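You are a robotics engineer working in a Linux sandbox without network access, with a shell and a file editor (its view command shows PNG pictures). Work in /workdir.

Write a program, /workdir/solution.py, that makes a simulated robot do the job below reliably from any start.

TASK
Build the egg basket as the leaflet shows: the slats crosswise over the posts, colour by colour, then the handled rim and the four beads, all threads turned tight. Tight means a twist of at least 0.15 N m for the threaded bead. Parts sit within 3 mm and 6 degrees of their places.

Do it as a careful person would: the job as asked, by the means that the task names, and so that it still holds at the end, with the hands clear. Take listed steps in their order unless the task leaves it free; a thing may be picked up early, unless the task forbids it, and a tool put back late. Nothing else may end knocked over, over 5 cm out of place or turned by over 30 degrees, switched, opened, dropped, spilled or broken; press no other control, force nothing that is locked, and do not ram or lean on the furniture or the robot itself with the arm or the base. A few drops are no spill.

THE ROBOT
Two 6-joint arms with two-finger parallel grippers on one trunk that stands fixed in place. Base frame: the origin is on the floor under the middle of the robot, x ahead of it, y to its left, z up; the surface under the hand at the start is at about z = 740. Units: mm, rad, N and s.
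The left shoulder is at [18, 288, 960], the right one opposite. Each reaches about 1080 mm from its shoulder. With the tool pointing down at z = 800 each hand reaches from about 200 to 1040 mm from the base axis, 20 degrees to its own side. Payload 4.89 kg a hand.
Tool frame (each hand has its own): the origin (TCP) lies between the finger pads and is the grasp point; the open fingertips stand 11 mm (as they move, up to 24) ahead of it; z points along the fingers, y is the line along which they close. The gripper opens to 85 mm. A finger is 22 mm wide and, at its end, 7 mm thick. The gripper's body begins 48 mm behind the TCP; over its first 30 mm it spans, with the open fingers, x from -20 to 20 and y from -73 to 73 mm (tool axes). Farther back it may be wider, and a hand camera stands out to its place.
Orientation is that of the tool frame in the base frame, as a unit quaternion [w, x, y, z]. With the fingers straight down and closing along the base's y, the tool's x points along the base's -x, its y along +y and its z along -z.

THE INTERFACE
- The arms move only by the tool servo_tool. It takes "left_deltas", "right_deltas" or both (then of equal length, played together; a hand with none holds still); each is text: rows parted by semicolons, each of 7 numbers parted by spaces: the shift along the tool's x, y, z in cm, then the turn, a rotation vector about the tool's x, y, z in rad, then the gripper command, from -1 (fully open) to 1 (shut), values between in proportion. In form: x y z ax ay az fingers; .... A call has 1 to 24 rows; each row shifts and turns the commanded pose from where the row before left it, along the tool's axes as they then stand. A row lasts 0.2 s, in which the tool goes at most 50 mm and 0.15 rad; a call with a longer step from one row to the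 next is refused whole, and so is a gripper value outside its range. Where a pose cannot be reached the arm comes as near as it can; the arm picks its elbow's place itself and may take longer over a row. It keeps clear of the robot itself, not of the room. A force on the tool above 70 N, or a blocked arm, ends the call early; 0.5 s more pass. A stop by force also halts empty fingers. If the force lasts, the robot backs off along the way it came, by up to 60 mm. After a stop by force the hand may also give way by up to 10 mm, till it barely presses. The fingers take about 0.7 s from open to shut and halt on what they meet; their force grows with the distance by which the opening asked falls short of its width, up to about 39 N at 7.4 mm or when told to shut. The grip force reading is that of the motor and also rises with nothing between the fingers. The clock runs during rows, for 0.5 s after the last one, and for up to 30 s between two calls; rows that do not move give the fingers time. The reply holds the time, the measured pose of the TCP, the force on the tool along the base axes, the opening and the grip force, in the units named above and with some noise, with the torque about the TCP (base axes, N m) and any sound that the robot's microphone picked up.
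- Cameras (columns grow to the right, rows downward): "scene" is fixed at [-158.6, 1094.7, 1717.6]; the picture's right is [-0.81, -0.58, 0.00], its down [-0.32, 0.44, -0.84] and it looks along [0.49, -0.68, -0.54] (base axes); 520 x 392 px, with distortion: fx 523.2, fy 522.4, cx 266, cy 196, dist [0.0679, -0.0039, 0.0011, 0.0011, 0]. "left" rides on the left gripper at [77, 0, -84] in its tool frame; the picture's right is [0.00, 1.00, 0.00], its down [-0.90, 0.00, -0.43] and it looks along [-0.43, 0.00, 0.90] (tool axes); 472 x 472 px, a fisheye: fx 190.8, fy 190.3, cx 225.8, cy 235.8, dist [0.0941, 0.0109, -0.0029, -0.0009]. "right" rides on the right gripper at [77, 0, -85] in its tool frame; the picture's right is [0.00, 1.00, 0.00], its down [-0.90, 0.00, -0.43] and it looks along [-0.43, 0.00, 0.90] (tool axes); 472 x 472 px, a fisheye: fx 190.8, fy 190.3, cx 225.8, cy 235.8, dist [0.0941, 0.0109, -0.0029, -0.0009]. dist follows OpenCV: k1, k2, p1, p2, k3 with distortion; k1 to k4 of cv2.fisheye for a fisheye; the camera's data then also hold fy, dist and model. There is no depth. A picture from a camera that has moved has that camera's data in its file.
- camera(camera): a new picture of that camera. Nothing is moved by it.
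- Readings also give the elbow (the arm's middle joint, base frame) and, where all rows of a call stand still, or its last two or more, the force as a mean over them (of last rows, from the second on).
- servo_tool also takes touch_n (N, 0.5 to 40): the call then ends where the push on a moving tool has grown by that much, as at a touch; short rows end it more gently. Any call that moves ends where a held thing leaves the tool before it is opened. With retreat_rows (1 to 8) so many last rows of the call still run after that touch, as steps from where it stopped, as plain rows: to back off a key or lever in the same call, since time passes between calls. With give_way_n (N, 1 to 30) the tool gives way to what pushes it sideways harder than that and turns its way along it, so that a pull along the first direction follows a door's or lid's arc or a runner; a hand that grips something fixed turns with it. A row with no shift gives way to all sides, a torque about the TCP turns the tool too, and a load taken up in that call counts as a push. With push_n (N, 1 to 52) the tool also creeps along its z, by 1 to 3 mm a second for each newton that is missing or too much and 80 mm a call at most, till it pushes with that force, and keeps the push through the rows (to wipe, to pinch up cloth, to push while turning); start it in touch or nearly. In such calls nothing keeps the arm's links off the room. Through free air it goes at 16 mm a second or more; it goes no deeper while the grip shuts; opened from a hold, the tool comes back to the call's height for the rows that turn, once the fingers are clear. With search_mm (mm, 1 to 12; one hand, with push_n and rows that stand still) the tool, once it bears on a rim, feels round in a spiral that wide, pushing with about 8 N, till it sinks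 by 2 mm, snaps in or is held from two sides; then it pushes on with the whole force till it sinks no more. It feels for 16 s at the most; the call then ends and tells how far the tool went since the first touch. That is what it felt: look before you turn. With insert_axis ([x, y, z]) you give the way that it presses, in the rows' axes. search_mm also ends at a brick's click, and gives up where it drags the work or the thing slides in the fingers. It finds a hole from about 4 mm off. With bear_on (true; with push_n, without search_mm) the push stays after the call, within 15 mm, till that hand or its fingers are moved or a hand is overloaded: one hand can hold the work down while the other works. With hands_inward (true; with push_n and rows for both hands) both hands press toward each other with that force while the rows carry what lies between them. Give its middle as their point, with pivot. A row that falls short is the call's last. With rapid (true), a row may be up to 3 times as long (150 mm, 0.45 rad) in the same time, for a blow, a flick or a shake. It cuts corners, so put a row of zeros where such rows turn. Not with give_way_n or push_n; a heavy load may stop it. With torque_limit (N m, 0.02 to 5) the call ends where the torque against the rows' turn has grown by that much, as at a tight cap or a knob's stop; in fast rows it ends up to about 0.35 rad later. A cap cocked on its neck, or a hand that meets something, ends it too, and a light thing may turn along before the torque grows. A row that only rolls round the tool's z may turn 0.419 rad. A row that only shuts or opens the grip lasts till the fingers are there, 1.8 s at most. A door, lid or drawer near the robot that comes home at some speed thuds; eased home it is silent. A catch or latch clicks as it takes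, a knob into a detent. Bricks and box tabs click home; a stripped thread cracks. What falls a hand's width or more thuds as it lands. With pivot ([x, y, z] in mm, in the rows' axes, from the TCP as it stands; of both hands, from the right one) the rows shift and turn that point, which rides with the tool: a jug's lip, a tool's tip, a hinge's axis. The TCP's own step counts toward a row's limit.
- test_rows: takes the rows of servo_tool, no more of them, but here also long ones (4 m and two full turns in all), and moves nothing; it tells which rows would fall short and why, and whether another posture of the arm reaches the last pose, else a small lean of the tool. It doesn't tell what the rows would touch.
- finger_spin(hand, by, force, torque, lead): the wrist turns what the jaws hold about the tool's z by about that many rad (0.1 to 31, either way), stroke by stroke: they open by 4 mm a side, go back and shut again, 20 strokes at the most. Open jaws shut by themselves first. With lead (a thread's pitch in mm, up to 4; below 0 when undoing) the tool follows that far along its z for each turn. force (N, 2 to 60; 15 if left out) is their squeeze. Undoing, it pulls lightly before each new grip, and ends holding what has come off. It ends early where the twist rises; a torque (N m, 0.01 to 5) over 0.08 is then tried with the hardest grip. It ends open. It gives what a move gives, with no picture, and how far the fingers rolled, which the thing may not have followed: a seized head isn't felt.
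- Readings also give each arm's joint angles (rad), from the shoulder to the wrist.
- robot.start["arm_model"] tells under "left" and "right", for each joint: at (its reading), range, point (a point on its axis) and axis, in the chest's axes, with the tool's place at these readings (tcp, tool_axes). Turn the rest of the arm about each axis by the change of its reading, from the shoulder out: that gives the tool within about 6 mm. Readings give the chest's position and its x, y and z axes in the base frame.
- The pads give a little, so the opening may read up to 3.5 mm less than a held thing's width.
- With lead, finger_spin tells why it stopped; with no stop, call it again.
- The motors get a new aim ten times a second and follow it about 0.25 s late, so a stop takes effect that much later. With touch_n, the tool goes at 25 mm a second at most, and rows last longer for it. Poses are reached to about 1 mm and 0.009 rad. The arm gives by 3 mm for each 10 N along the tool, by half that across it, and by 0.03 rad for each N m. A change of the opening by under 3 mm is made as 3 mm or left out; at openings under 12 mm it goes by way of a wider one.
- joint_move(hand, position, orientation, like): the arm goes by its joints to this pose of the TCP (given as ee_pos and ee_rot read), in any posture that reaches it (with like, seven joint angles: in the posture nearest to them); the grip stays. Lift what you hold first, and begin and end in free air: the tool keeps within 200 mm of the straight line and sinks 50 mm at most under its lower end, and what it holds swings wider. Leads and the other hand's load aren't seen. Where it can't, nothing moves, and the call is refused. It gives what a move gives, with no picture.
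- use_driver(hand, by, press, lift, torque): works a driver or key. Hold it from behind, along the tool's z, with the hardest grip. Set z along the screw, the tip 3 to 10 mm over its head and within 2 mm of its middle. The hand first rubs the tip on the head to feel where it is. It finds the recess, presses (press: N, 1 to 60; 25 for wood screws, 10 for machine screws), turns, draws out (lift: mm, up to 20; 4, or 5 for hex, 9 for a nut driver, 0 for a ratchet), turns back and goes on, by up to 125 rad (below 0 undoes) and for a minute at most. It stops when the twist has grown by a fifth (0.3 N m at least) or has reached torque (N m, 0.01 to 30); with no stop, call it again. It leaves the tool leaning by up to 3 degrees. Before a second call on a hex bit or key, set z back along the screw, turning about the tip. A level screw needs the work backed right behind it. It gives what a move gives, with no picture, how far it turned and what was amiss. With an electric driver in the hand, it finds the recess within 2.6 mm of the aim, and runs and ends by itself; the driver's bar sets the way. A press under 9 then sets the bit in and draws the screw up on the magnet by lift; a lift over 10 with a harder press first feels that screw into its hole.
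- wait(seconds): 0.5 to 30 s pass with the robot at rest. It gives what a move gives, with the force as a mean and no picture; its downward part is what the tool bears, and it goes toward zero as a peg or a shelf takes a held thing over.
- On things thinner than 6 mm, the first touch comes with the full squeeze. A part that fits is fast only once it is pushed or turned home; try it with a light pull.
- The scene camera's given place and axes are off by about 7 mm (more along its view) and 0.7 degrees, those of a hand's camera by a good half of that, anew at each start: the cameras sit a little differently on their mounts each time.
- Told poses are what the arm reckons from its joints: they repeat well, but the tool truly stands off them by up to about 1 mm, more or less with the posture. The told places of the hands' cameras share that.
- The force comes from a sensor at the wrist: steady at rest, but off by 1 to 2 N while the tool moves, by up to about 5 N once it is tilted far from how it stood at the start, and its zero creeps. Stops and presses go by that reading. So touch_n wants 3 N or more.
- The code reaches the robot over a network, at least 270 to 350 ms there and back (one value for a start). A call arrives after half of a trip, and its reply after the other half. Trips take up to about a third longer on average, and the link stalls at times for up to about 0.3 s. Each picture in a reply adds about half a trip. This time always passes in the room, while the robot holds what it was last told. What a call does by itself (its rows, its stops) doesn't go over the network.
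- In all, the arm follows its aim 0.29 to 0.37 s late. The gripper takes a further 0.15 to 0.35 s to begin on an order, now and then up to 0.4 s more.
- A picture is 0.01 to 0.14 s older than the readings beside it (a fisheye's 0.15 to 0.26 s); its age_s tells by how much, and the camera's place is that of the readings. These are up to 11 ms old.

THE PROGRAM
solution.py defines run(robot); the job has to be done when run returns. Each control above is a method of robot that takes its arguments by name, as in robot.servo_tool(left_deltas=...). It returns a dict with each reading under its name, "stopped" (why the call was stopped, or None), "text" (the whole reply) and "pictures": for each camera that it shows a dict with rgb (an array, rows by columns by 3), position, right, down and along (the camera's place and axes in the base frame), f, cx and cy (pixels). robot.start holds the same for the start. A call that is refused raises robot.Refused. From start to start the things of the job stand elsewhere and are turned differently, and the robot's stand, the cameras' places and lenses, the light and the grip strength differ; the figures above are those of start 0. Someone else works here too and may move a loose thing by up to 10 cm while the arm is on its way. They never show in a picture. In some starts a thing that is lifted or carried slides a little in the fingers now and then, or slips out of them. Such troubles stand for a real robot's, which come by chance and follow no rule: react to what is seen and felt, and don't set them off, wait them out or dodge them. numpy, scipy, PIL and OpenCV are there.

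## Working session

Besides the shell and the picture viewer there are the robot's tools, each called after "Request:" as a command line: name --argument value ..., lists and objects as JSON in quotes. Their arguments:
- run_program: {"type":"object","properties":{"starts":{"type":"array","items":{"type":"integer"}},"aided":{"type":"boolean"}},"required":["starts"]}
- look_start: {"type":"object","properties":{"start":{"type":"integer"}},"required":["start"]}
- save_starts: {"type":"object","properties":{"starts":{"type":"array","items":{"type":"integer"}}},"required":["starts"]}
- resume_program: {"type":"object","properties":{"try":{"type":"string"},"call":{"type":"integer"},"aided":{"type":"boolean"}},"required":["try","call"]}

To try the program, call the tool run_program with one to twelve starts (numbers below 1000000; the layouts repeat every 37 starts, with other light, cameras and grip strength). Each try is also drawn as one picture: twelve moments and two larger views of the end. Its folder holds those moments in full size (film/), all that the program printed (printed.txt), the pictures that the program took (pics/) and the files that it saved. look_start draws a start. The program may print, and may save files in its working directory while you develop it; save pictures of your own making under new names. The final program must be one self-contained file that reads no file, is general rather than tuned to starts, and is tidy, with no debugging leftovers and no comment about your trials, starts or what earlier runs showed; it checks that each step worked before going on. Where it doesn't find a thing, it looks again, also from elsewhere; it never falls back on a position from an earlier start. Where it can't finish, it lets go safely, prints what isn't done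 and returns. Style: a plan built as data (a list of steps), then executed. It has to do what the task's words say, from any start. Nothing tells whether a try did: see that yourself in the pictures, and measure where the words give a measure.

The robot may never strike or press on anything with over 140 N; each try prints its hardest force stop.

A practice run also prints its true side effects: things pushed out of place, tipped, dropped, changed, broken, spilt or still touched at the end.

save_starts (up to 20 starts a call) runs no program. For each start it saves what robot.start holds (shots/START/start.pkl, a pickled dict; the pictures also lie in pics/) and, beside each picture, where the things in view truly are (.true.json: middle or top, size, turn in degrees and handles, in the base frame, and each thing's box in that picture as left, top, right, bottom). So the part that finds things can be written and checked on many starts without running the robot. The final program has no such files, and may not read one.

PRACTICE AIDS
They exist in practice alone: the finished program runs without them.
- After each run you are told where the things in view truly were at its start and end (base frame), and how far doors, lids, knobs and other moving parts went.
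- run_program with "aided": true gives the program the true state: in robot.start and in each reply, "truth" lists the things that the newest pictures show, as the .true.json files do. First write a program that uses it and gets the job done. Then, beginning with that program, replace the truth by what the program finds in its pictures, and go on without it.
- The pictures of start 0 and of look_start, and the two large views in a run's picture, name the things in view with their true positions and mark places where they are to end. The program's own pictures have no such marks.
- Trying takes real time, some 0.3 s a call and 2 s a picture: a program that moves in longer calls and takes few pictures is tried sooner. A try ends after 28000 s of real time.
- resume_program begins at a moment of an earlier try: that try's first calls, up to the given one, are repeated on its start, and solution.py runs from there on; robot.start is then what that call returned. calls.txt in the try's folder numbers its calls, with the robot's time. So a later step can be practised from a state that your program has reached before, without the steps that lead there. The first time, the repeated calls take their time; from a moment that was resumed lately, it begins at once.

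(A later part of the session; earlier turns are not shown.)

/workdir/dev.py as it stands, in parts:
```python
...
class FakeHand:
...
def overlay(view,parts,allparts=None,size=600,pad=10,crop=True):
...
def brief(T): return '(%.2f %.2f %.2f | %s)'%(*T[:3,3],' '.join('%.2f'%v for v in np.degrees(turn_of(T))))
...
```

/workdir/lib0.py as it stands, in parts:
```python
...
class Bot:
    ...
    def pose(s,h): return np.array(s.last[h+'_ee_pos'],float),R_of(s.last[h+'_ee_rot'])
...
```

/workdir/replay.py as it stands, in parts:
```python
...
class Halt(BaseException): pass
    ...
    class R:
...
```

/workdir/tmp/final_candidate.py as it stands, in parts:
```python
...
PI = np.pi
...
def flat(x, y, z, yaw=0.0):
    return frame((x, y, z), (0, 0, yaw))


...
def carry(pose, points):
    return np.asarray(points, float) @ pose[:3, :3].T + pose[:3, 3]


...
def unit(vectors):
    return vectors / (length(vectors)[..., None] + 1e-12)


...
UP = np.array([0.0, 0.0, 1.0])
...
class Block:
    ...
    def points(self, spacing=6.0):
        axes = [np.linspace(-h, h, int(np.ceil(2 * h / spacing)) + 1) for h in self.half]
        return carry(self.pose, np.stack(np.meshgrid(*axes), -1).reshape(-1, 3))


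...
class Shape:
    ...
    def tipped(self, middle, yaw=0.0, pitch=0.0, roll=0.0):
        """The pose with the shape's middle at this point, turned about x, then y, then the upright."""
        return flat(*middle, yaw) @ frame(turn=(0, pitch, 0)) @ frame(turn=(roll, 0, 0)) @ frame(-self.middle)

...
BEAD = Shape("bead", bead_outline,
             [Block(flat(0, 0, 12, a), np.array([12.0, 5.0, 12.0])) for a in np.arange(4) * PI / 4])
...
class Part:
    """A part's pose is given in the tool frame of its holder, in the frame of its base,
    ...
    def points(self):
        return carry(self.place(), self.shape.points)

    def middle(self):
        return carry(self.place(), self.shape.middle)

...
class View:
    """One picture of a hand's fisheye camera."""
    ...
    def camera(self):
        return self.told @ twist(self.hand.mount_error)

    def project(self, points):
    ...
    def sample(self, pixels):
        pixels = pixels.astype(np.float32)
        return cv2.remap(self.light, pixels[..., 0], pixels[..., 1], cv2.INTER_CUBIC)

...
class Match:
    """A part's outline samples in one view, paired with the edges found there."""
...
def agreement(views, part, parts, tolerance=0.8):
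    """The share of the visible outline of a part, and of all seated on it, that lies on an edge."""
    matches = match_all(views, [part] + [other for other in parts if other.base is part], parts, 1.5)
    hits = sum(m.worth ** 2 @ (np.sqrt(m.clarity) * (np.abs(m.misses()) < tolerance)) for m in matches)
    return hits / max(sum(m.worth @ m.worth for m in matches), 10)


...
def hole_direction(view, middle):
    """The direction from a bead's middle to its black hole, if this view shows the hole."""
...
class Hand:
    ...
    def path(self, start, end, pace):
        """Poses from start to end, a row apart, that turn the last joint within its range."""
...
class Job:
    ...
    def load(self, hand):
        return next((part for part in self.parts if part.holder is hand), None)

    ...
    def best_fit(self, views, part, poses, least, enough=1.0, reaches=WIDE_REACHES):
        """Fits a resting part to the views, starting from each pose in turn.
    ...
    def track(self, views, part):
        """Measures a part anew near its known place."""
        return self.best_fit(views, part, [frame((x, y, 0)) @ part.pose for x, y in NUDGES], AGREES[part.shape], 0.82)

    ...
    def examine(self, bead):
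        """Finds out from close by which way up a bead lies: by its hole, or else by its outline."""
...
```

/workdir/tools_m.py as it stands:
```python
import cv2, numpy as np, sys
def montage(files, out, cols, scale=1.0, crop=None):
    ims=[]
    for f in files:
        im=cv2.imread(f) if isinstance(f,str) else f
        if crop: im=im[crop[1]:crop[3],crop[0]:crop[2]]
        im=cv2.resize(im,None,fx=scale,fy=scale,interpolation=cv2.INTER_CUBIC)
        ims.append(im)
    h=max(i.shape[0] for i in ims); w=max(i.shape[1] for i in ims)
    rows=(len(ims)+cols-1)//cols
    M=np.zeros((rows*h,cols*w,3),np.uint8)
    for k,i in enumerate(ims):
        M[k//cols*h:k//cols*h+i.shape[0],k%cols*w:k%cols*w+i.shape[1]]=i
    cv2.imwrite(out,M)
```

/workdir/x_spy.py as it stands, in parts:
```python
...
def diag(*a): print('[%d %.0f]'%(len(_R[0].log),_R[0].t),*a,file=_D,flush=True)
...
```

View /workdir/runs/026_start27/film.png

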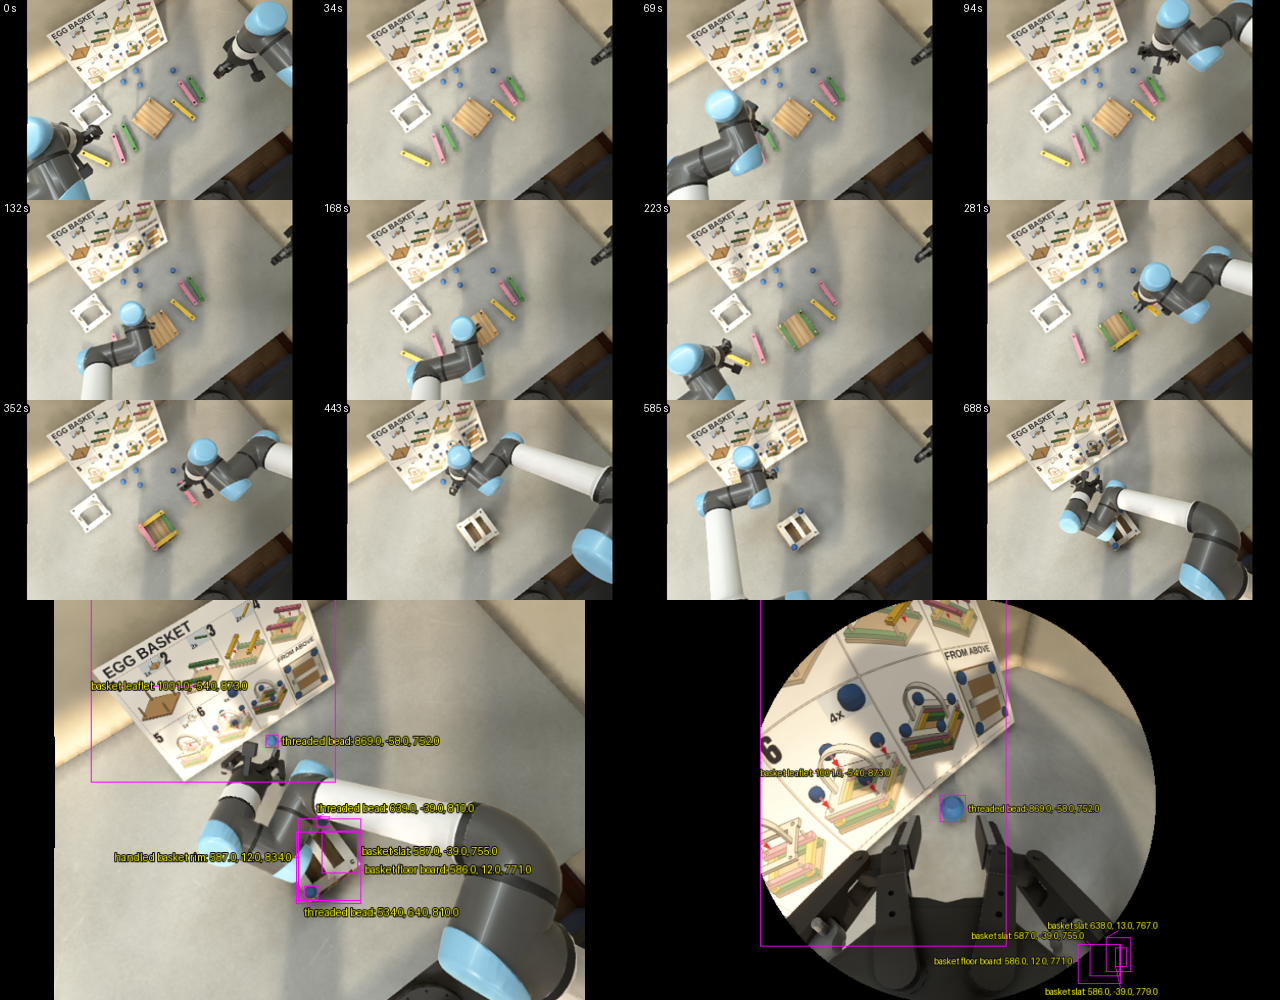

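```bash
cd /workdir && cat dev.py; cat t10.py | head -40; python3 - <<'E'
import pickle,numpy as np
from scipy.spatial.transform import Rotation as R
s=pickle.load(open('runs/025_start27/start.pkl','rb'))
m=s['arm_model']['right']
print({k:v for k,v in m.items() if k not in('at','range','point','axis')})
def fk(q):
    T=np.eye(4); out=[]
    for a,p,ax,qq in zip(m['at'],m['point'],m['axis'],q):
        p=np.array(p,float); out.append((T[:3,:3]@p+T[:3,3]+s['chest position'],T[:3,:3]@ax))
        A=np.eye(4); A[:3,:3]=R.from_rotvec(np.array(ax,float)*(qq-a)).as_matrix(); A[:3,3]=p-A[:3,:3]@p; T=T@A
    return out,T[:3,:3]@m['tcp']+T[:3,3]+s['chest position']
o,t=fk([0.545, 1.229, 0.0, 0.887, 2.419, 2.513, -1.927])
for p,a in o: print(p.round(),a.round(2))
print(t)
E
```

```text
import os
os.environ['OMP_NUM_THREADS']='1'; os.environ['OPENBLAS_NUM_THREADS']='1'
import glob, pickle, json, time
_src=''.join(open(f).read() for f in sorted(glob.glob('/workdir/src/*.py')))
exec(compile(_src,'core','exec'))
from tools_m import montage
class FakeHand:
    def __init__(s,name,start):
        s.name=name; q=start[name+'_ee_rot']
        s.pose=frame(start[name+'_ee_pos'],Rotation.from_quat([*q[1:],q[0]]).as_rotvec())
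        s.mount=inverse(s.pose)@camera_pose(start['pictures'][name]); s.mount_error=np.zeros(6); s.opening=85.
def overlay(view,parts,allparts=None,size=600,pad=10,crop=True):
    uv=[];ok=[]
    for p in parts:
        m=Match(view,p,allparts or parts,1.5)
        if m.count: uv.append(m.pixels(m.points)); ok.append((m.clarity>0)&(abs(m.misses())<.8))
    rgb=np.ascontiguousarray(np.asarray(view.lens['rgb'])[...,::-1])
    if not uv: return cv2.resize(cv2.rotate(rgb,cv2.ROTATE_180),(size,size))
    uv=np.vstack(uv); ok=np.concatenate(ok)
    c=(uv.max(0)+uv.min(0))/2; h=(uv.max(0)-uv.min(0)).max()/2+pad
    if not crop: c=np.array([236,236.]); h=236
    S=size/2/h
    im=cv2.warpAffine(rgb,np.array([[-S,0,size/2+S*c[0]],[0,-S,size/2+S*c[1]]]),(size,size),flags=cv2.INTER_CUBIC)
    for u,k in zip(size/2-S*(uv-c),ok): cv2.circle(im,tuple(int(round(v)) for v in u),2,(255,0,0) if k else (0,0,255),-1)
    return im
def brief(T): return '(%.2f %.2f %.2f | %s)'%(*T[:3,3],' '.join('%.2f'%v for v in np.degrees(turn_of(T))))
SH={s.name:s for s in(BOARD,SLAT,RIM,BEAD)}
def scene(s):
    h=FakeHand.__new__(FakeHand); h.name=s['name']; h.pose=s['pose']; h.mount=s['mount']; h.mount_error=s['err']; h.opening=s['opening']
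    parts=[Part(SH[n],c,p.copy(),h if held else None) for n,c,p,held,b in s['parts']]
    board=[p for p in parts if p.shape is BOARD][0]
    for p,q in zip(parts,s['parts']):
        if q[4]: p.base=board
    return View(s['lens'],h),parts,parts[s['idx']]
def snaps(pat='*'):
    return [s for f in sorted(glob.glob(f'/workdir/tmp/snap_{pat}.pkl')) for s in pickle.load(open(f,'rb'))]
from dev import *
from replay import replay
class FR:
    Refused=KeyError
    def __init__(s,st): s.start=st
def adopt(run,call):
    ns,old=replay(run,call)
    job=Job(FR(old.robot.start)); job.table.height=old.table.height; job.table.foreign=old.table.foreign
    for h,o in zip(job.hands,old.hands): h.mount_error=o.mount_error
    job.views=[View(v.lens,job.hands[v.hand.name=='right']) for v in old.views]
    job.table.parts=[Part(SH[p.shape.name],p.colour,p.pose) for p in old.parts]; job.board=job.parts[old.parts.index(old.board)]
    for p,o in zip(job.parts,old.parts):
        if o.base: p.base=job.board
    return job
if __name__=='__main__':
  for run,call in(('013_start5',89),('013_start11',202),('013_start8',358)):
    job=adopt(run,call); S=Survey(job.views,job.table.height)
    steps=[s for s in make_plan(job) if s.action==job.mount]
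    print(run,' '.join('%s%d:%.2f'%(s.arguments[1][0],job.is_mounted(w:=Part(*s.arguments[:2],raised(s.arguments[2],6*(s.arguments[0] is BEAD)),base=job.board)),agreement(job.views,next((p for p in job.seated() if p.colour==w.colour and apart(p.pose,w.pose)<5),w),job.parts)) for s in steps))
    if run=='013_start5':
        t=time.time(); p=S.stray_pose(SLAT,'green',job.parts,job.table.foreign); print('seat',brief(inverse(job.board.pose)@p),time.time()-t)
    for q in [p for p in job.parts if p is not job.board][::2]:
        if run=='013_start5' and q.colour=='green': continue
        known=[p for p in job.parts if p is not q]
        w=Part(q.shape,q.colour,S.stray_pose(q.shape,q.colour,known,job.table.foreign)); a=inverse(q.place())@w.pose
        fit(job.views,{w:ASTRAY*np.repeat([1,q.shape is not BEAD],3)},known,WIDE_REACHES)
        f=lambda a: '%s tilt %.2f yaw %.2f'%(a[:3,3].round(1),lean_of(a),wrap(yaw_of(a),PI))
        print('  ',q,q.base is not None,f(a),'->',f(inverse(q.place())@w.pose),'%.2f'%agreement(job.views,w,known))
{'slides': [False, False, False, False, False, False, False], 'tcp': [587.9, -289.9, 45.3], 'tool_axes': [[-1.0, -0.0001, -0.0001], [-0.0001, 1.0, -0.0007], [0.0001, -0.0007, -1.0]]}
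[  60. -420.  960.] [0. 0. 1.]
[ -12. -302.  960.] [-0.52  0.86  0.  ]
[ -12. -302.  960.] [0. 0. 0.]
[ 399. -206. 1103.] [-0.52  0.86  0.  ]
[685. -33. 899.] [ 0.52 -0.86 -0.  ]
[620.  76. 899.] [-0.82 -0.49 -0.3 ]
[758.  65. 873.] [ 0.57 -0.6  -0.56]
[839.05276879 -20.02433693 793.39590934]
```

```bash
cd /workdir && cat replay.py; grep -E "calibrate|feel_table" runs/025_start27/diag.txt; sed -n '/STEP start the near right/,/take /p' runs/025_start27/diag.txt; cat > t18.py <<'E'
from dev import *
from PIL import Image
st=pickle.load(open('runs/025_start27/start.pkl','rb')); log,states=pickle.load(open('runs/025_start27/log2.pkl','rb'))
S=states[max(states)][1]; h=FakeHand('right',st); h.mount_error=S['err'][1]
def load(n):
    d=json.load(open(f'runs/024_start27/pics/{n}_right.json')); d['rgb']=np.array(Image.open(f'runs/024_start27/pics/{n}_right.png').convert('RGB')); d.setdefault('f',d.get('fx')); return View(d,h)
class FR:
    Refused=KeyError; start=st
ims=[]
for ns in((311,316,320),(353,357,362)):
    j=Job(FR); j.table.height=S['height']; b=Part(BEAD,'blue',flat(869,-58,S['height'])); j.table.parts=[b]; views=[]
    for n in ns:
        views.append(load(n)); ok=j.track(views,b); up=b.pose; middle=b.middle()
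        print(n,ok,brief(b.pose),'hole',hole_direction(views[-1],middle),'up %.2f %.2f'%(agreement(views,b,[b]),agreement(views,b,[b],.6)),end=' ')
        ims.append(overlay(views[-1],[b],size=300))
        lying=[BEAD.tipped(middle+.8*UP,yaw,PI/2) for yaw in np.arange(12)*PI/6]
        hid=[p for p in lying if all(p[:3,2]@unit(middle-s.camera[:3,3])<.5 for s in views)]
        j.best_fit(views,b,hid,0.); print('lying %.2f'%agreement(views,b,[b],.6),len(hid),brief(b.pose)); ims.append(overlay(views[-1],[b],size=300)); b.pose=up
montage(ims,'tmp/m.png',6)
E
python3 t18.py
```

```text
"""replay(run, upto) -> (ns, job): re-runs the run's own solution on its log; views seen are in ns['SEEN'][call]"""
import os
os.environ['OMP_NUM_THREADS']='1'; os.environ['OPENBLAS_NUM_THREADS']='1'
import pickle, glob, numpy as np, cv2
from PIL import Image
from tools_m import montage
class Halt(BaseException): pass
def replay(run,upto,hook=None,src=None):
    d=f'/workdir/runs/{run}'
    code=src or open(d+'/solution.py').read().split('import pickle, traceback')[0]
    import types,sys
    m=types.ModuleType('sol'); sys.modules['sol']=m; ns=m.__dict__; exec(compile(code,'sol','exec'),ns)
    log,_=pickle.load(open(d+'/log2.pkl','rb')); start=pickle.load(open(d+'/start.pkl','rb'))
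    files=[f for f in sorted(glob.glob(d+'/pics/*.png')) if not os.path.basename(f).startswith('000')]
    class R:
        class Refused(Exception): pass
        def __init__(s): s.start=start; s.n=0; s.k=0
        def __getattr__(s,name):
            def f(**k):
                if hook: hook(ns,job,s.n)
                if s.n>=upto or s.n>=len(log): raise Halt()
                n,kk,c=log[s.n]; s.n+=1
                assert n==name,(s.n,n,name)
                for cam,p in c['pictures'].items():
                    p['rgb']=np.array(Image.open(files[s.k]).convert('RGB')); assert cam in files[s.k]; s.k+=1
                return c
            return f
    r=R(); job=ns['Job'](r); ns['SEEN']={}
    look=ns['Hand'].look
    def lk(h):
        v=look(h); ns['SEEN'][r.n]=v; return v
    ns['Hand'].look=lk
    try:
        for st in ns['make_plan'](job):
            if not job.carry_out(st): break
    except Halt: pass
    return ns,job
def overlay(ns,view,parts,allparts=None,size=600,pad=10,crop=True):
    uv=[];ok=[]
    for p in parts:
        m=ns['Match'](view,p,allparts or parts,1.5)
        if m.count: uv.append(m.pixels(m.points)); ok.append((m.clarity>0)&(abs(m.misses())<.8))
    rgb=np.ascontiguousarray(np.asarray(view.lens['rgb'])[...,::-1])
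    if not uv: return cv2.resize(cv2.rotate(rgb,cv2.ROTATE_180),(size,size))
    uv=np.vstack(uv); ok=np.concatenate(ok)
    c=(uv.max(0)+uv.min(0))/2; h=(uv.max(0)-uv.min(0)).max()/2+pad
    if not crop: c=np.array([236,236.]); h=236
    S=size/2/h
    im=cv2.warpAffine(rgb,np.array([[-S,0,size/2+S*c[0]],[0,-S,size/2+S*c[1]]]),(size,size),flags=cv2.INTER_CUBIC)
    for u,k in zip(size/2-S*(uv-c),ok): cv2.circle(im,tuple(int(round(v)) for v in u),2,(255,0,0) if k else (0,0,255),-1)
    return im
[19 50]   feel_table 739.16
[29 70]   calibrate -0.475 -2.352 -0.1962 0.0067 0.0029 -0.0053 0.99
[40 95]   calibrate 2.277 4.562 0.444 0.0048 0.0064 0.0004 1.00
[272 665] STEP start the near right bead
[276 680]   track blue bead True [0.78 0.2  0.39 0.24 0.24] (869.9 -56.4 739.2|0.0 0.0 -0.0)
[276 680]   examine [870. -56. 751.] lean 0 ag [0.58]
[279 686]   track blue bead True [0.99] (868.9 -57.2 739.2|0.0 0.0 30.0)
[281 693]   track blue bead True [0.74 0.31 0.25 0.43 0.45] (869.5 -56.4 739.2|0.0 0.0 29.9)
[284 701]   take right blue bead w26.0 f[-0.7  0.  -0.7] in (0.7 -0.0 30.8|0.0 179.9 -0.1)
311 True (869.97 -56.44 739.16 | 0.00 0.00 -0.05) hole None up 0.68 0.66 lying 0.71 11 (876.00 -67.92 751.96 | -92.94 50.23 92.94)
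316 True (869.36 -57.06 739.16 | 0.00 0.00 0.10) hole None up 0.67 0.45 lying 0.62 10 (879.54 -50.05 751.96 | 107.92 32.98 -107.92)
320 True (869.36 -56.98 739.16 | 0.00 0.00 0.22) hole None up 0.67 0.46 lying 0.59 8 (877.40 -66.31 751.96 | -97.98 44.98 97.98)
353 True (869.93 -55.72 739.16 | 0.00 0.00 -0.09) hole None up 0.80 0.70 lying 0.67 9 (877.02 -66.76 751.96 | -95.70 47.42 95.70)
357 True (870.08 -55.52 739.16 | 0.00 0.00 -0.15) hole None up 0.71 0.61 lying 0.73 9 (878.05 -65.65 751.96 | -99.88 42.87 99.88)
362 True (870.18 -55.40 739.16 | 0.00 0.00 -0.15) hole None up 0.66 0.51 lying 0.47 9 (876.23 -46.50 751.96 | 93.62 49.55 -93.62)
```

View /workdir/tmp/m.png

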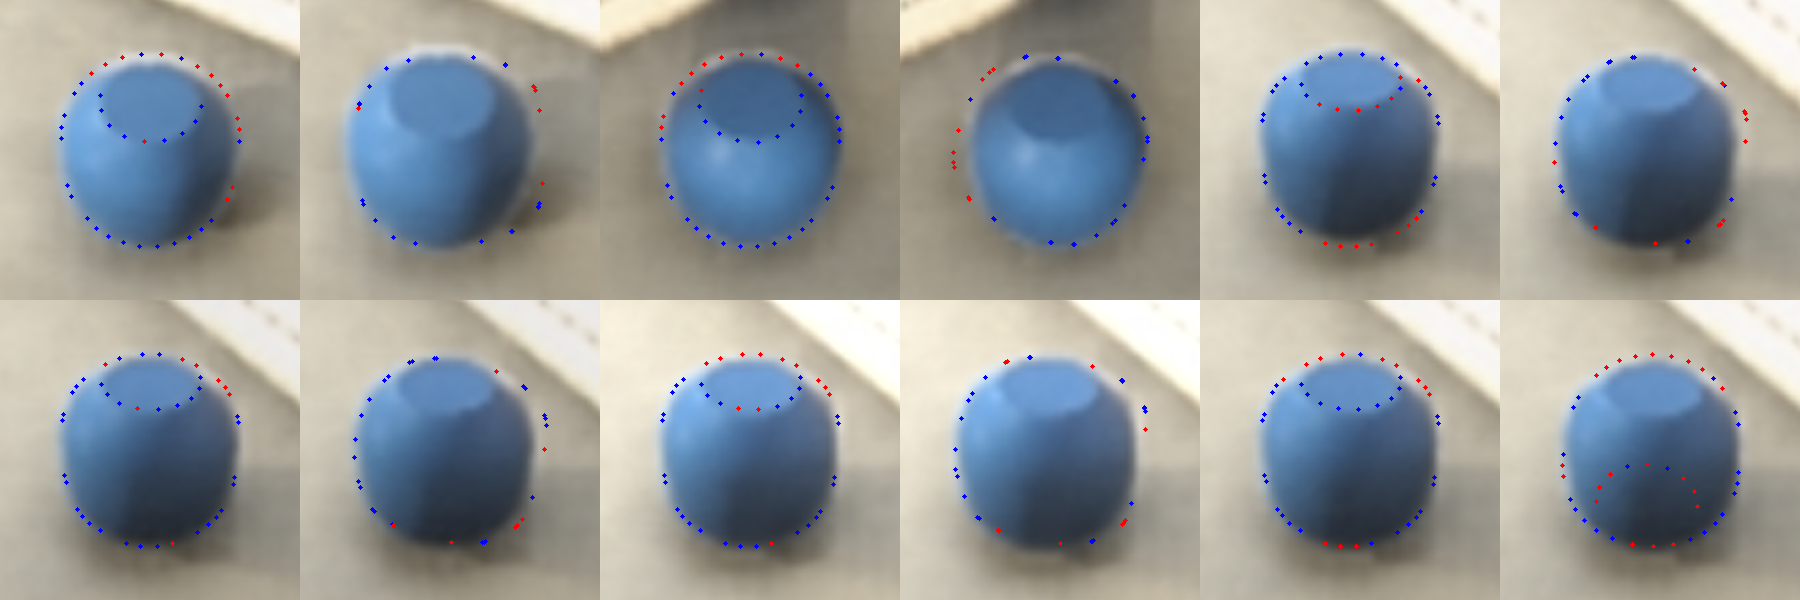

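```bash
cd /workdir && grep -c "examine.*lean [1-9]" runs/*/diag.txt | grep -v ":0"; cat e1.py | cut -c1-220; grep -l beadviews *.py; cat > t19.py <<'E'
from dev import *
from PIL import Image
import re
out=[]
for d in sorted(glob.glob('runs/01[5-9]*')+glob.glob('runs/02[2-5]*')):
    if not os.path.exists(d+'/log2.pkl') or not os.path.exists(d+'/start.pkl'): continue
    st=pickle.load(open(d+'/start.pkl','rb')); log,states=pickle.load(open(d+'/log2.pkl','rb')); S=states[max(states)][1]
    files=[f for f in sorted(glob.glob(d+'/pics/*.png')) if not os.path.basename(f).startswith('000')]
    cams=[(i+1,cam,p) for i,(n,k,c) in enumerate(log) for cam,p in c['pictures'].items()]
    if len(cams)!=len(files): print('skip',d); continue
    byn={n:(cam,p,f) for (n,cam,p),f in zip(cams,files)}
    tr=[]
    for l in open(d+'/diag.txt'):
        m=re.match(r'\[(\d+) ',l)
        if not m or 'stop' in l: continue
        n=int(m[1])
        if 'track blue' in l: tr.append(n)
        elif 'examine [' in l:
            xyz=[float(v) for v in re.search(r'examine \[([^]]*)\]',l)[1].split()]; lean=float(re.search(r'lean (\d+)',l)[1])
            vs=[]
            for k in tr[-3:]:
                cam,p,f=byn[k]
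                if abs(np.linalg.norm(np.array(p['position'])-xyz)-150)<25: vs.append((cam,dict(p),f,S['err'][cam=='right']))
            out.append(dict(run=d,n=n,xyz=xyz,lean=lean,h=S['height'],views=vs)); tr=[]
        else: tr=[]
pickle.dump(out,open('tmp/exam.pkl','wb'))
print(len(out),[(o['run'][5:],o['n'],o['lean'],len(o['views'])) for o in out if o['lean']>0]); print(np.bincount([len(o['views']) for o in out if o['lean']==0]))
E
python3 t19.py; python3 -c "
import pickle; b=pickle.load(open('tmp/beadviews.pkl','rb')); print(type(b),len(b)); x=b[0]; print(type(x), [type(y) for y in x] if not isinstance(x,dict) else x.keys())"
```

```text
runs/015_start0/diag.txt:2
runs/015_start6/diag.txt:2
runs/015_start9/diag.txt:2
runs/017_start1/diag.txt:1
runs/017_start4/diag.txt:2
runs/017_start5/diag.txt:1
runs/017_start7/diag.txt:1
RESUME=('013_start9',40)
def EXPERIMENT(j):
    h=j.right; b=min([p for p in j.parts if p.shape is BEAD],key=lambda p:p.pose[0,3])
    def tool(c,yaw,lean,depth=3.0): return pointing_down(*c,yaw,lean)@frame((0,0,depth-fingertip(26)))
    def looks(c,tag):
        for yaw,lean,back in((0,0,35),(0,.5,35),(1.6,0,60),(-1.6,.3,35)):
            t=backed(tool(c,yaw+h.heading(tool(c,0,0)),lean),back); h.go(raised(t,40),t,opening=44,rest=3); h.look(); diag(tag,yaw,lean)
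    def turn(c,a,e,z):
        t=tool(c,0,a); h.go(raised(t,80),opening=44); h.go(backed(t,35),t,touch_n=5); h.grip(0); diag('grip',h.opening,h.force)
        u=tool((c[0],c[1],z),0,e); h.go(raised(t,30),raised(u,30)); diag('turned',h.mismatch(raised(u,30)))
        diag(h.move(raised(u,-4),touch_n=4,pace=3),brief(inverse(u)@h.pose),h.force); h.grip(42); h.go(backed(h.aim,40),raised(backed(h.aim,40),50),pace=15)
    c=b.pose[:3,3]+(0,0,12); T=j.table.height
    j.travel(h,backed(tool(c,0,0),60),44); j.confirm(h,b); c=b.pose[:3,3]+(0,0,12)
    turn(c,.6,-.95,T+13); c[2]=T+13; looks(c,'side')
    turn(c,.6,-.95,T+12); c[2]=T+12; looks(c,'over')
    turn(c,-.95,.6,T+13); c[2]=T+13; looks(c,'side2')
q1.py
t9.py
258 [('015_start0', 422, 180.0, 1), ('015_start0', 532, 90.0, 1), ('015_start6', 361, 90.0, 2), ('015_start6', 562, 90.0, 1), ('015_start9', 406, 90.0, 1), ('015_start9', 508, 180.0, 1), ('017_start1', 514, 180.0, 1), ('017_start4', 596, 90.0, 3), ('017_start4', 613, 180.0, 1), ('017_start5', 504, 90.0, 3), ('017_start7', 558, 90.0, 1)]
[  0 227  19   1]
<class 'tuple'> 3
<class 'list'> [<class 'tuple'>, <class 'tuple'>, <class 'tuple'>, <class 'tuple'>, <class 'tuple'>, <class 'tuple'>, <class 'tuple'>, <class 'tuple'>, <class 'tuple'>, <class 'tuple'>, <class 'tuple'>, <class 'tuple'>, <class 'tuple'>]
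```

```bash
cd /workdir && head -20 t9.py | cut -c1-200; cat > t20.py <<'E'
from dev import *
from PIL import Image
ex=pickle.load(open('tmp/exam.pkl','rb'))
def mk(o):
    st=pickle.load(open(o['run']+'/start.pkl','rb'))
    class FR: Refused=KeyError; start=st
    j=Job(FR); j.table.height=o['h']; vs=[]
    for cam,p,f,err in o['views']:
        h=FakeHand(cam,st); h.mount_error=err; p=dict(p); p['rgb']=np.array(Image.open(f).convert('RGB')); vs.append(View(p,h))
    b=Part(BEAD,'blue',flat(*o['xyz'][:2],o['h'])); j.table.parts=[b]
    return j,b,vs
S=pickle.load(open('runs/025_start27/log2.pkl','rb'))[1]; S=S[max(S)][1]
def raw(n):
    d=json.load(open(f'runs/024_start27/pics/{n}_right.json')); return ('right',d,f'runs/024_start27/pics/{n}_right.png',S['err'][1])
ex+=[dict(run='runs/025_start27',n=ns[0],xyz=[869,-58,752],lean=0,h=S['height'],views=[raw(n) for n in ns]) for ns in((311,316,320),(353,357,362))]
def polar(view,bead):
    ang=np.arange(24)*PI/12; r=np.arange(0,12.1,.5)
    z=np.interp(r,[0,7,9.3,11.7,12.7],[24,24,22.5,20,17])
    pts=np.stack([r[:,None]*np.cos(ang),r[:,None]*np.sin(ang),z[:,None]+0*ang],-1)
    to=(view.camera[:2,3]-bead.pose[:2,3]); pts=carry(flat(*bead.pose[:3,3],np.arctan2(to[1],to[0])),pts)
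    return view.sample(view.project(pts))
if __name__=='__main__':
    res=[]
    for o in ex:
        j,b,vs=mk(o)
        for k,v in enumerate(vs):
            j.track([v],b); m=Match(v,b,[b],1.5); face=(m.points[:,2]==24)&(np.arange(m.count)>=m.count-12)
            res.append(dict(run=o['run'],n=o['n'],k=k,lean=o['lean'],hole=hole_direction(v,b.middle()) is not None,pol=polar(v,b),im=overlay(v,[b],size=120,pad=4),pose=b.pose))
    pickle.dump(res,open('tmp/exam2.pkl','wb'))
    montage([r['im'] for r in res if r['lean']>0]+[r['im'] for r in res if r['lean']==0][::6],'tmp/m.png',12)
E
python3 t20.py
```

```text
from dev import *
L,mount,err=pickle.load(open('tmp/beadviews.pkl','rb'))
class H: pass
h=H(); h.mount=mount; h.mount_error=err; h.opening=44
SPOKES=unit(np.stack(np.meshgrid(*3*[np.arange(-5.5,6)]),-1).reshape(-1,3))
def hole(view,middle):
    spokes=SPOKES[SPOKES@unit(view.camera[:3,3]-middle)>.35]
    pts=middle+12*spokes; spokes=spokes[view.past_fingers(pts)]; pts=middle+12*spokes
    sh=view.sample(view.project(pts)[None])[0,:,2]; r=sh/np.median(sh)
    k=r<max(.07,r.min()*1.01)
    return r.min(),unit(spokes[k].mean(0))
def ex(v,b,parts):
    c=b.middle(); out=[]
    for tilt,yaw in [(0,0)]+[(PI/2,y) for y in np.arange(12)*PI/6]:
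        b.pose=BEAD.tipped(c+UP*.8*(tilt>0),yaw,tilt); fit([v],{b:np.array([5,5,.3,0,0,.15*(tilt>0)])},parts,(4,2.5,1.5,1.2))
        out.append([agreement([v],b,parts,t) for t in(.8,.5)]); 
        if not tilt: c=b.middle(); r,d=hole(v,c)
    o=np.array(out); k=o[1:,1].argmax()
    return 'up %s side %s yaw %d  hole %.3f el %.0f az %.0f'%(o[0].round(2),o[1:].max(0).round(2),k*30,r,np.degrees(np.arcsin(d[2])),np.degrees(np.arctan2(d[1],d[0])))
for p,t in L:
```

View /workdir/tmp/m.png

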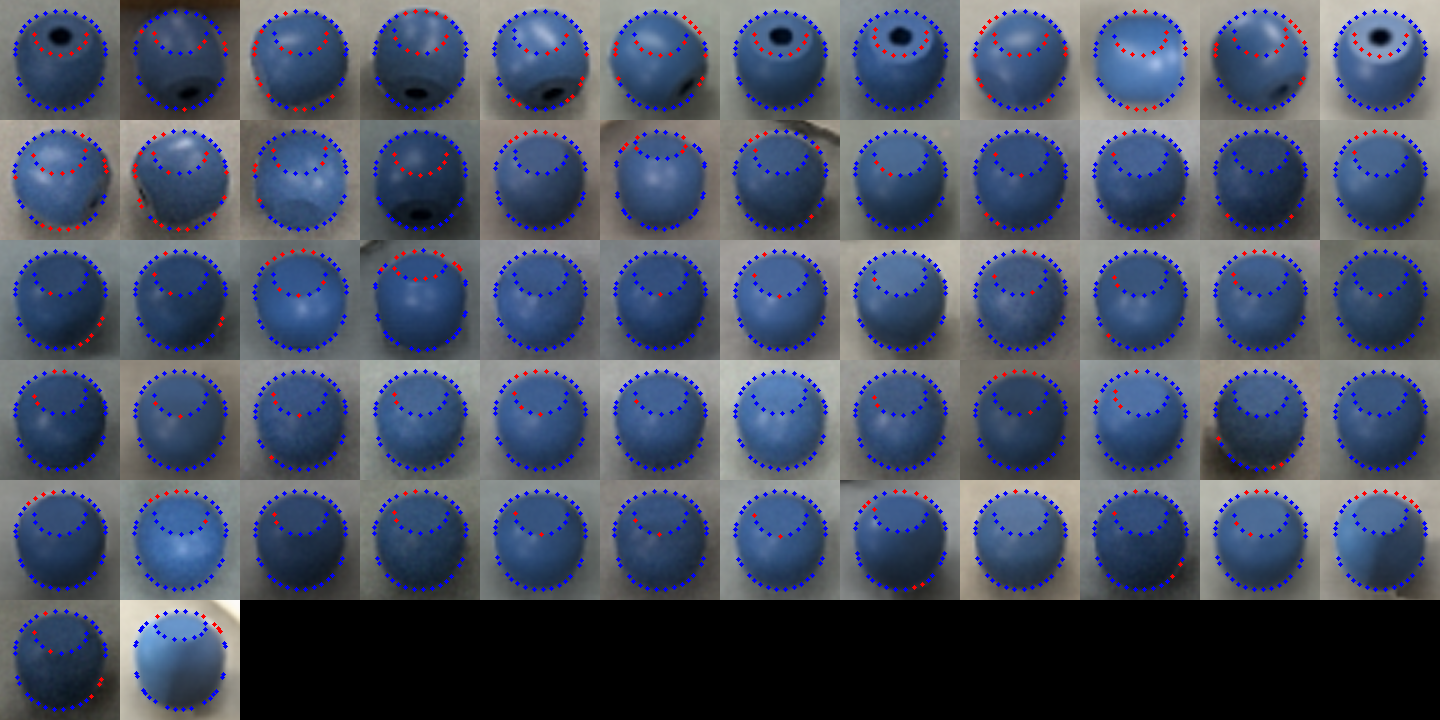

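```bash
cd /workdir && cat > t21.py <<'E'
from t20 import *
res=pickle.load(open('tmp/exam2.pkl','rb'))
L,mount,err=pickle.load(open('tmp/beadviews.pkl','rb'))
print([t for p,t in L])
def feats(p,R):
    g=np.log(np.maximum(p.mean(-1),1e-3)); w=np.arange(len(g))[:R,None]+0*g[:R]+.5
    m=(g[:R]*w).sum()/w.sum(); return np.sqrt(((g[:R]-m)**2*w).sum()/w.sum())
for R in(9,10,11,12):
    u=np.array([feats(r['pol'],R) for r in res if r['lean']==0]); l=np.array([feats(r['pol'],R) for r in res if r['lean']>0])
    print((R-1)/2,'up',np.percentile(u,[5,50,90,97,99,100]).round(3),'lying',np.sort(l).round(3))
up=[r for r in res if r['lean']==0]; up.sort(key=lambda r:-feats(r['pol'],10))
print([(r['run'][5:],r['n'],round(feats(r['pol'],10),3)) for r in up[:12]])
print([round(feats(r['pol'],10),3) for r in res[-6:]])
montage([r['im'] for r in up[:12]],'tmp/m.png',12)
E
python3 t21.py; tail -8 t9.py | cut -c1-250
```

```text
[{'name': 'threaded bead', 'centre': [623.0, -166.0, 752.0], 'size': [26.0, 26.0, 24.0], 'yaw': 173.0, 'tilt': 0, 'foot_top_z': [740.0, 764.0]}, {'name': 'threaded bead', 'centre': [623.0, -164.0, 753.0], 'size': [26.0, 26.0, 24.0], 'yaw': 103.0, 'tilt': 86, 'foot_top_z': [735.0, 770.0]}, {'name': 'threaded bead', 'centre': [623.0, -164.0, 753.0], 'size': [26.0, 26.0, 24.0], 'yaw': 103.0, 'tilt': 86, 'foot_top_z': [735.0, 770.0]}, {'name': 'threaded bead', 'centre': [623.0, -164.0, 753.0], 'size': [26.0, 26.0, 24.0], 'yaw': 103.0, 'tilt': 86, 'foot_top_z': [735.0, 770.0]}, {'name': 'threaded bead', 'centre': [623.0, -164.0, 753.0], 'size': [26.0, 26.0, 24.0], 'yaw': 103.0, 'tilt': 86, 'foot_top_z': [735.0, 770.0]}, {'name': 'threaded bead', 'centre': [625.0, -166.0, 752.0], 'size': [26.0, 26.0, 24.0], 'yaw': 24.0, 'tilt': 180, 'foot_top_z': [740.0, 763.0]}, {'name':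 'threaded bead', 'centre': [625.0, -166.0, 752.0], 'size': [26.0, 26.0, 24.0], 'yaw': 24.0, 'tilt': 180, 'foot_top_z': [740.0, 763.0]}, {'name': 'threaded bead', 'centre': [625.0, -166.0, 752.0], 'size': [26.0, 26.0, 24.0], 'yaw': 24.0, 'tilt': 180, 'foot_top_z': [740.0, 763.0]}, {'name': 'threaded bead', 'centre': [625.0, -166.0, 752.0], 'size': [26.0, 26.0, 24.0], 'yaw': 24.0, 'tilt': 180, 'foot_top_z': [740.0, 763.0]}, {'name': 'threaded bead', 'centre': [623.0, -168.0, 753.0], 'size': [26.0, 26.0, 24.0], 'yaw': 102.0, 'tilt': 86, 'foot_top_z': [735.0, 770.0]}, {'name': 'threaded bead', 'centre': [623.0, -168.0, 753.0], 'size': [26.0, 26.0, 24.0], 'yaw': 102.0, 'tilt': 86, 'foot_top_z': [735.0, 770.0]}, {'name': 'threaded bead', 'centre': [623.0, -168.0, 753.0], 'size': [26.0, 26.0, 24.0], 'yaw': 102.0, 'tilt': 86, 'foot_top_z': [735.0, 770.0]}, {'name': 'threaded bead', 'centre': [623.0, -168.0, 753.0], 'size': [26.0, 26.0, 24.0], 'yaw': 102.0, 'tilt': 86, 'foot_top_z': [735.0, 770.0]}]
4.0 up [0.018 0.035 0.059 0.08  0.091 0.126] lying [0.134 0.146 0.158 0.171 0.206 0.225 0.239 0.239 0.279 0.292 0.349 0.373
 1.798 1.809 1.924 2.137]
4.5 up [0.019 0.038 0.062 0.089 0.098 0.137] lying [0.16  0.178 0.178 0.181 0.226 0.235 0.242 0.252 0.283 0.292 0.354 0.383
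 1.792 1.81  1.928 2.086]
5.0 up [0.022 0.04  0.066 0.095 0.104 0.15 ] lying [0.187 0.187 0.2   0.204 0.243 0.244 0.244 0.261 0.286 0.29  0.353 0.384
 1.742 1.763 1.877 2.005]
5.5 up [0.026 0.044 0.072 0.098 0.111 0.164] lying [0.198 0.214 0.218 0.223 0.246 0.249 0.26  0.269 0.288 0.289 0.349 0.381
 1.67  1.692 1.801 1.91 ]
[('017_start2', 451, np.float64(0.137)), ('019_start13', 310, np.float64(0.114)), ('019_start16', 272, np.float64(0.1)), ('015_start9', 572, np.float64(0.097)), ('023_start75', 221, np.float64(0.095)), ('019_start20', 256, np.float64(0.094)), ('019_start18', 174, np.float64(0.091)), ('023_start80', 202, np.float64(0.09)), ('018_start42', 280, np.float64(0.089)), ('023_start89', 263, np.float64(0.088)), ('023_start76', 213, np.float64(0.085)), ('022_start20', 275, np.float64(0.082))]
[np.float64(0.031), np.float64(0.045), np.float64(0.022), np.float64(0.026), np.float64(0.02), np.float64(0.021)]
    o=np.array(out); k=o[1:,1].argmax()
    return 'up %s side %s yaw %d  hole %.3f el %.0f az %.0f'%(o[0].round(2),o[1:].max(0).round(2),k*30,r,np.degrees(np.arcsin(d[2])),np.degrees(np.arctan2(d[1],d[0])))
for p,t in L:
    b=Part(BEAD,'blue',BEAD.tipped((*t['centre'][:2],752))); print(t['tilt'],ex(View(p,h),b,[b]))
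S=[s for s in snaps() if s['parts'][s['idx']][0]=='bead']
for s in S:
    v,parts,b=scene(s); b.pose=s['after']; d=length(v.camera[:3,3]-b.middle())
    if d<150: print(s['run'],'%.0f'%d,ex(v,b,parts))
```

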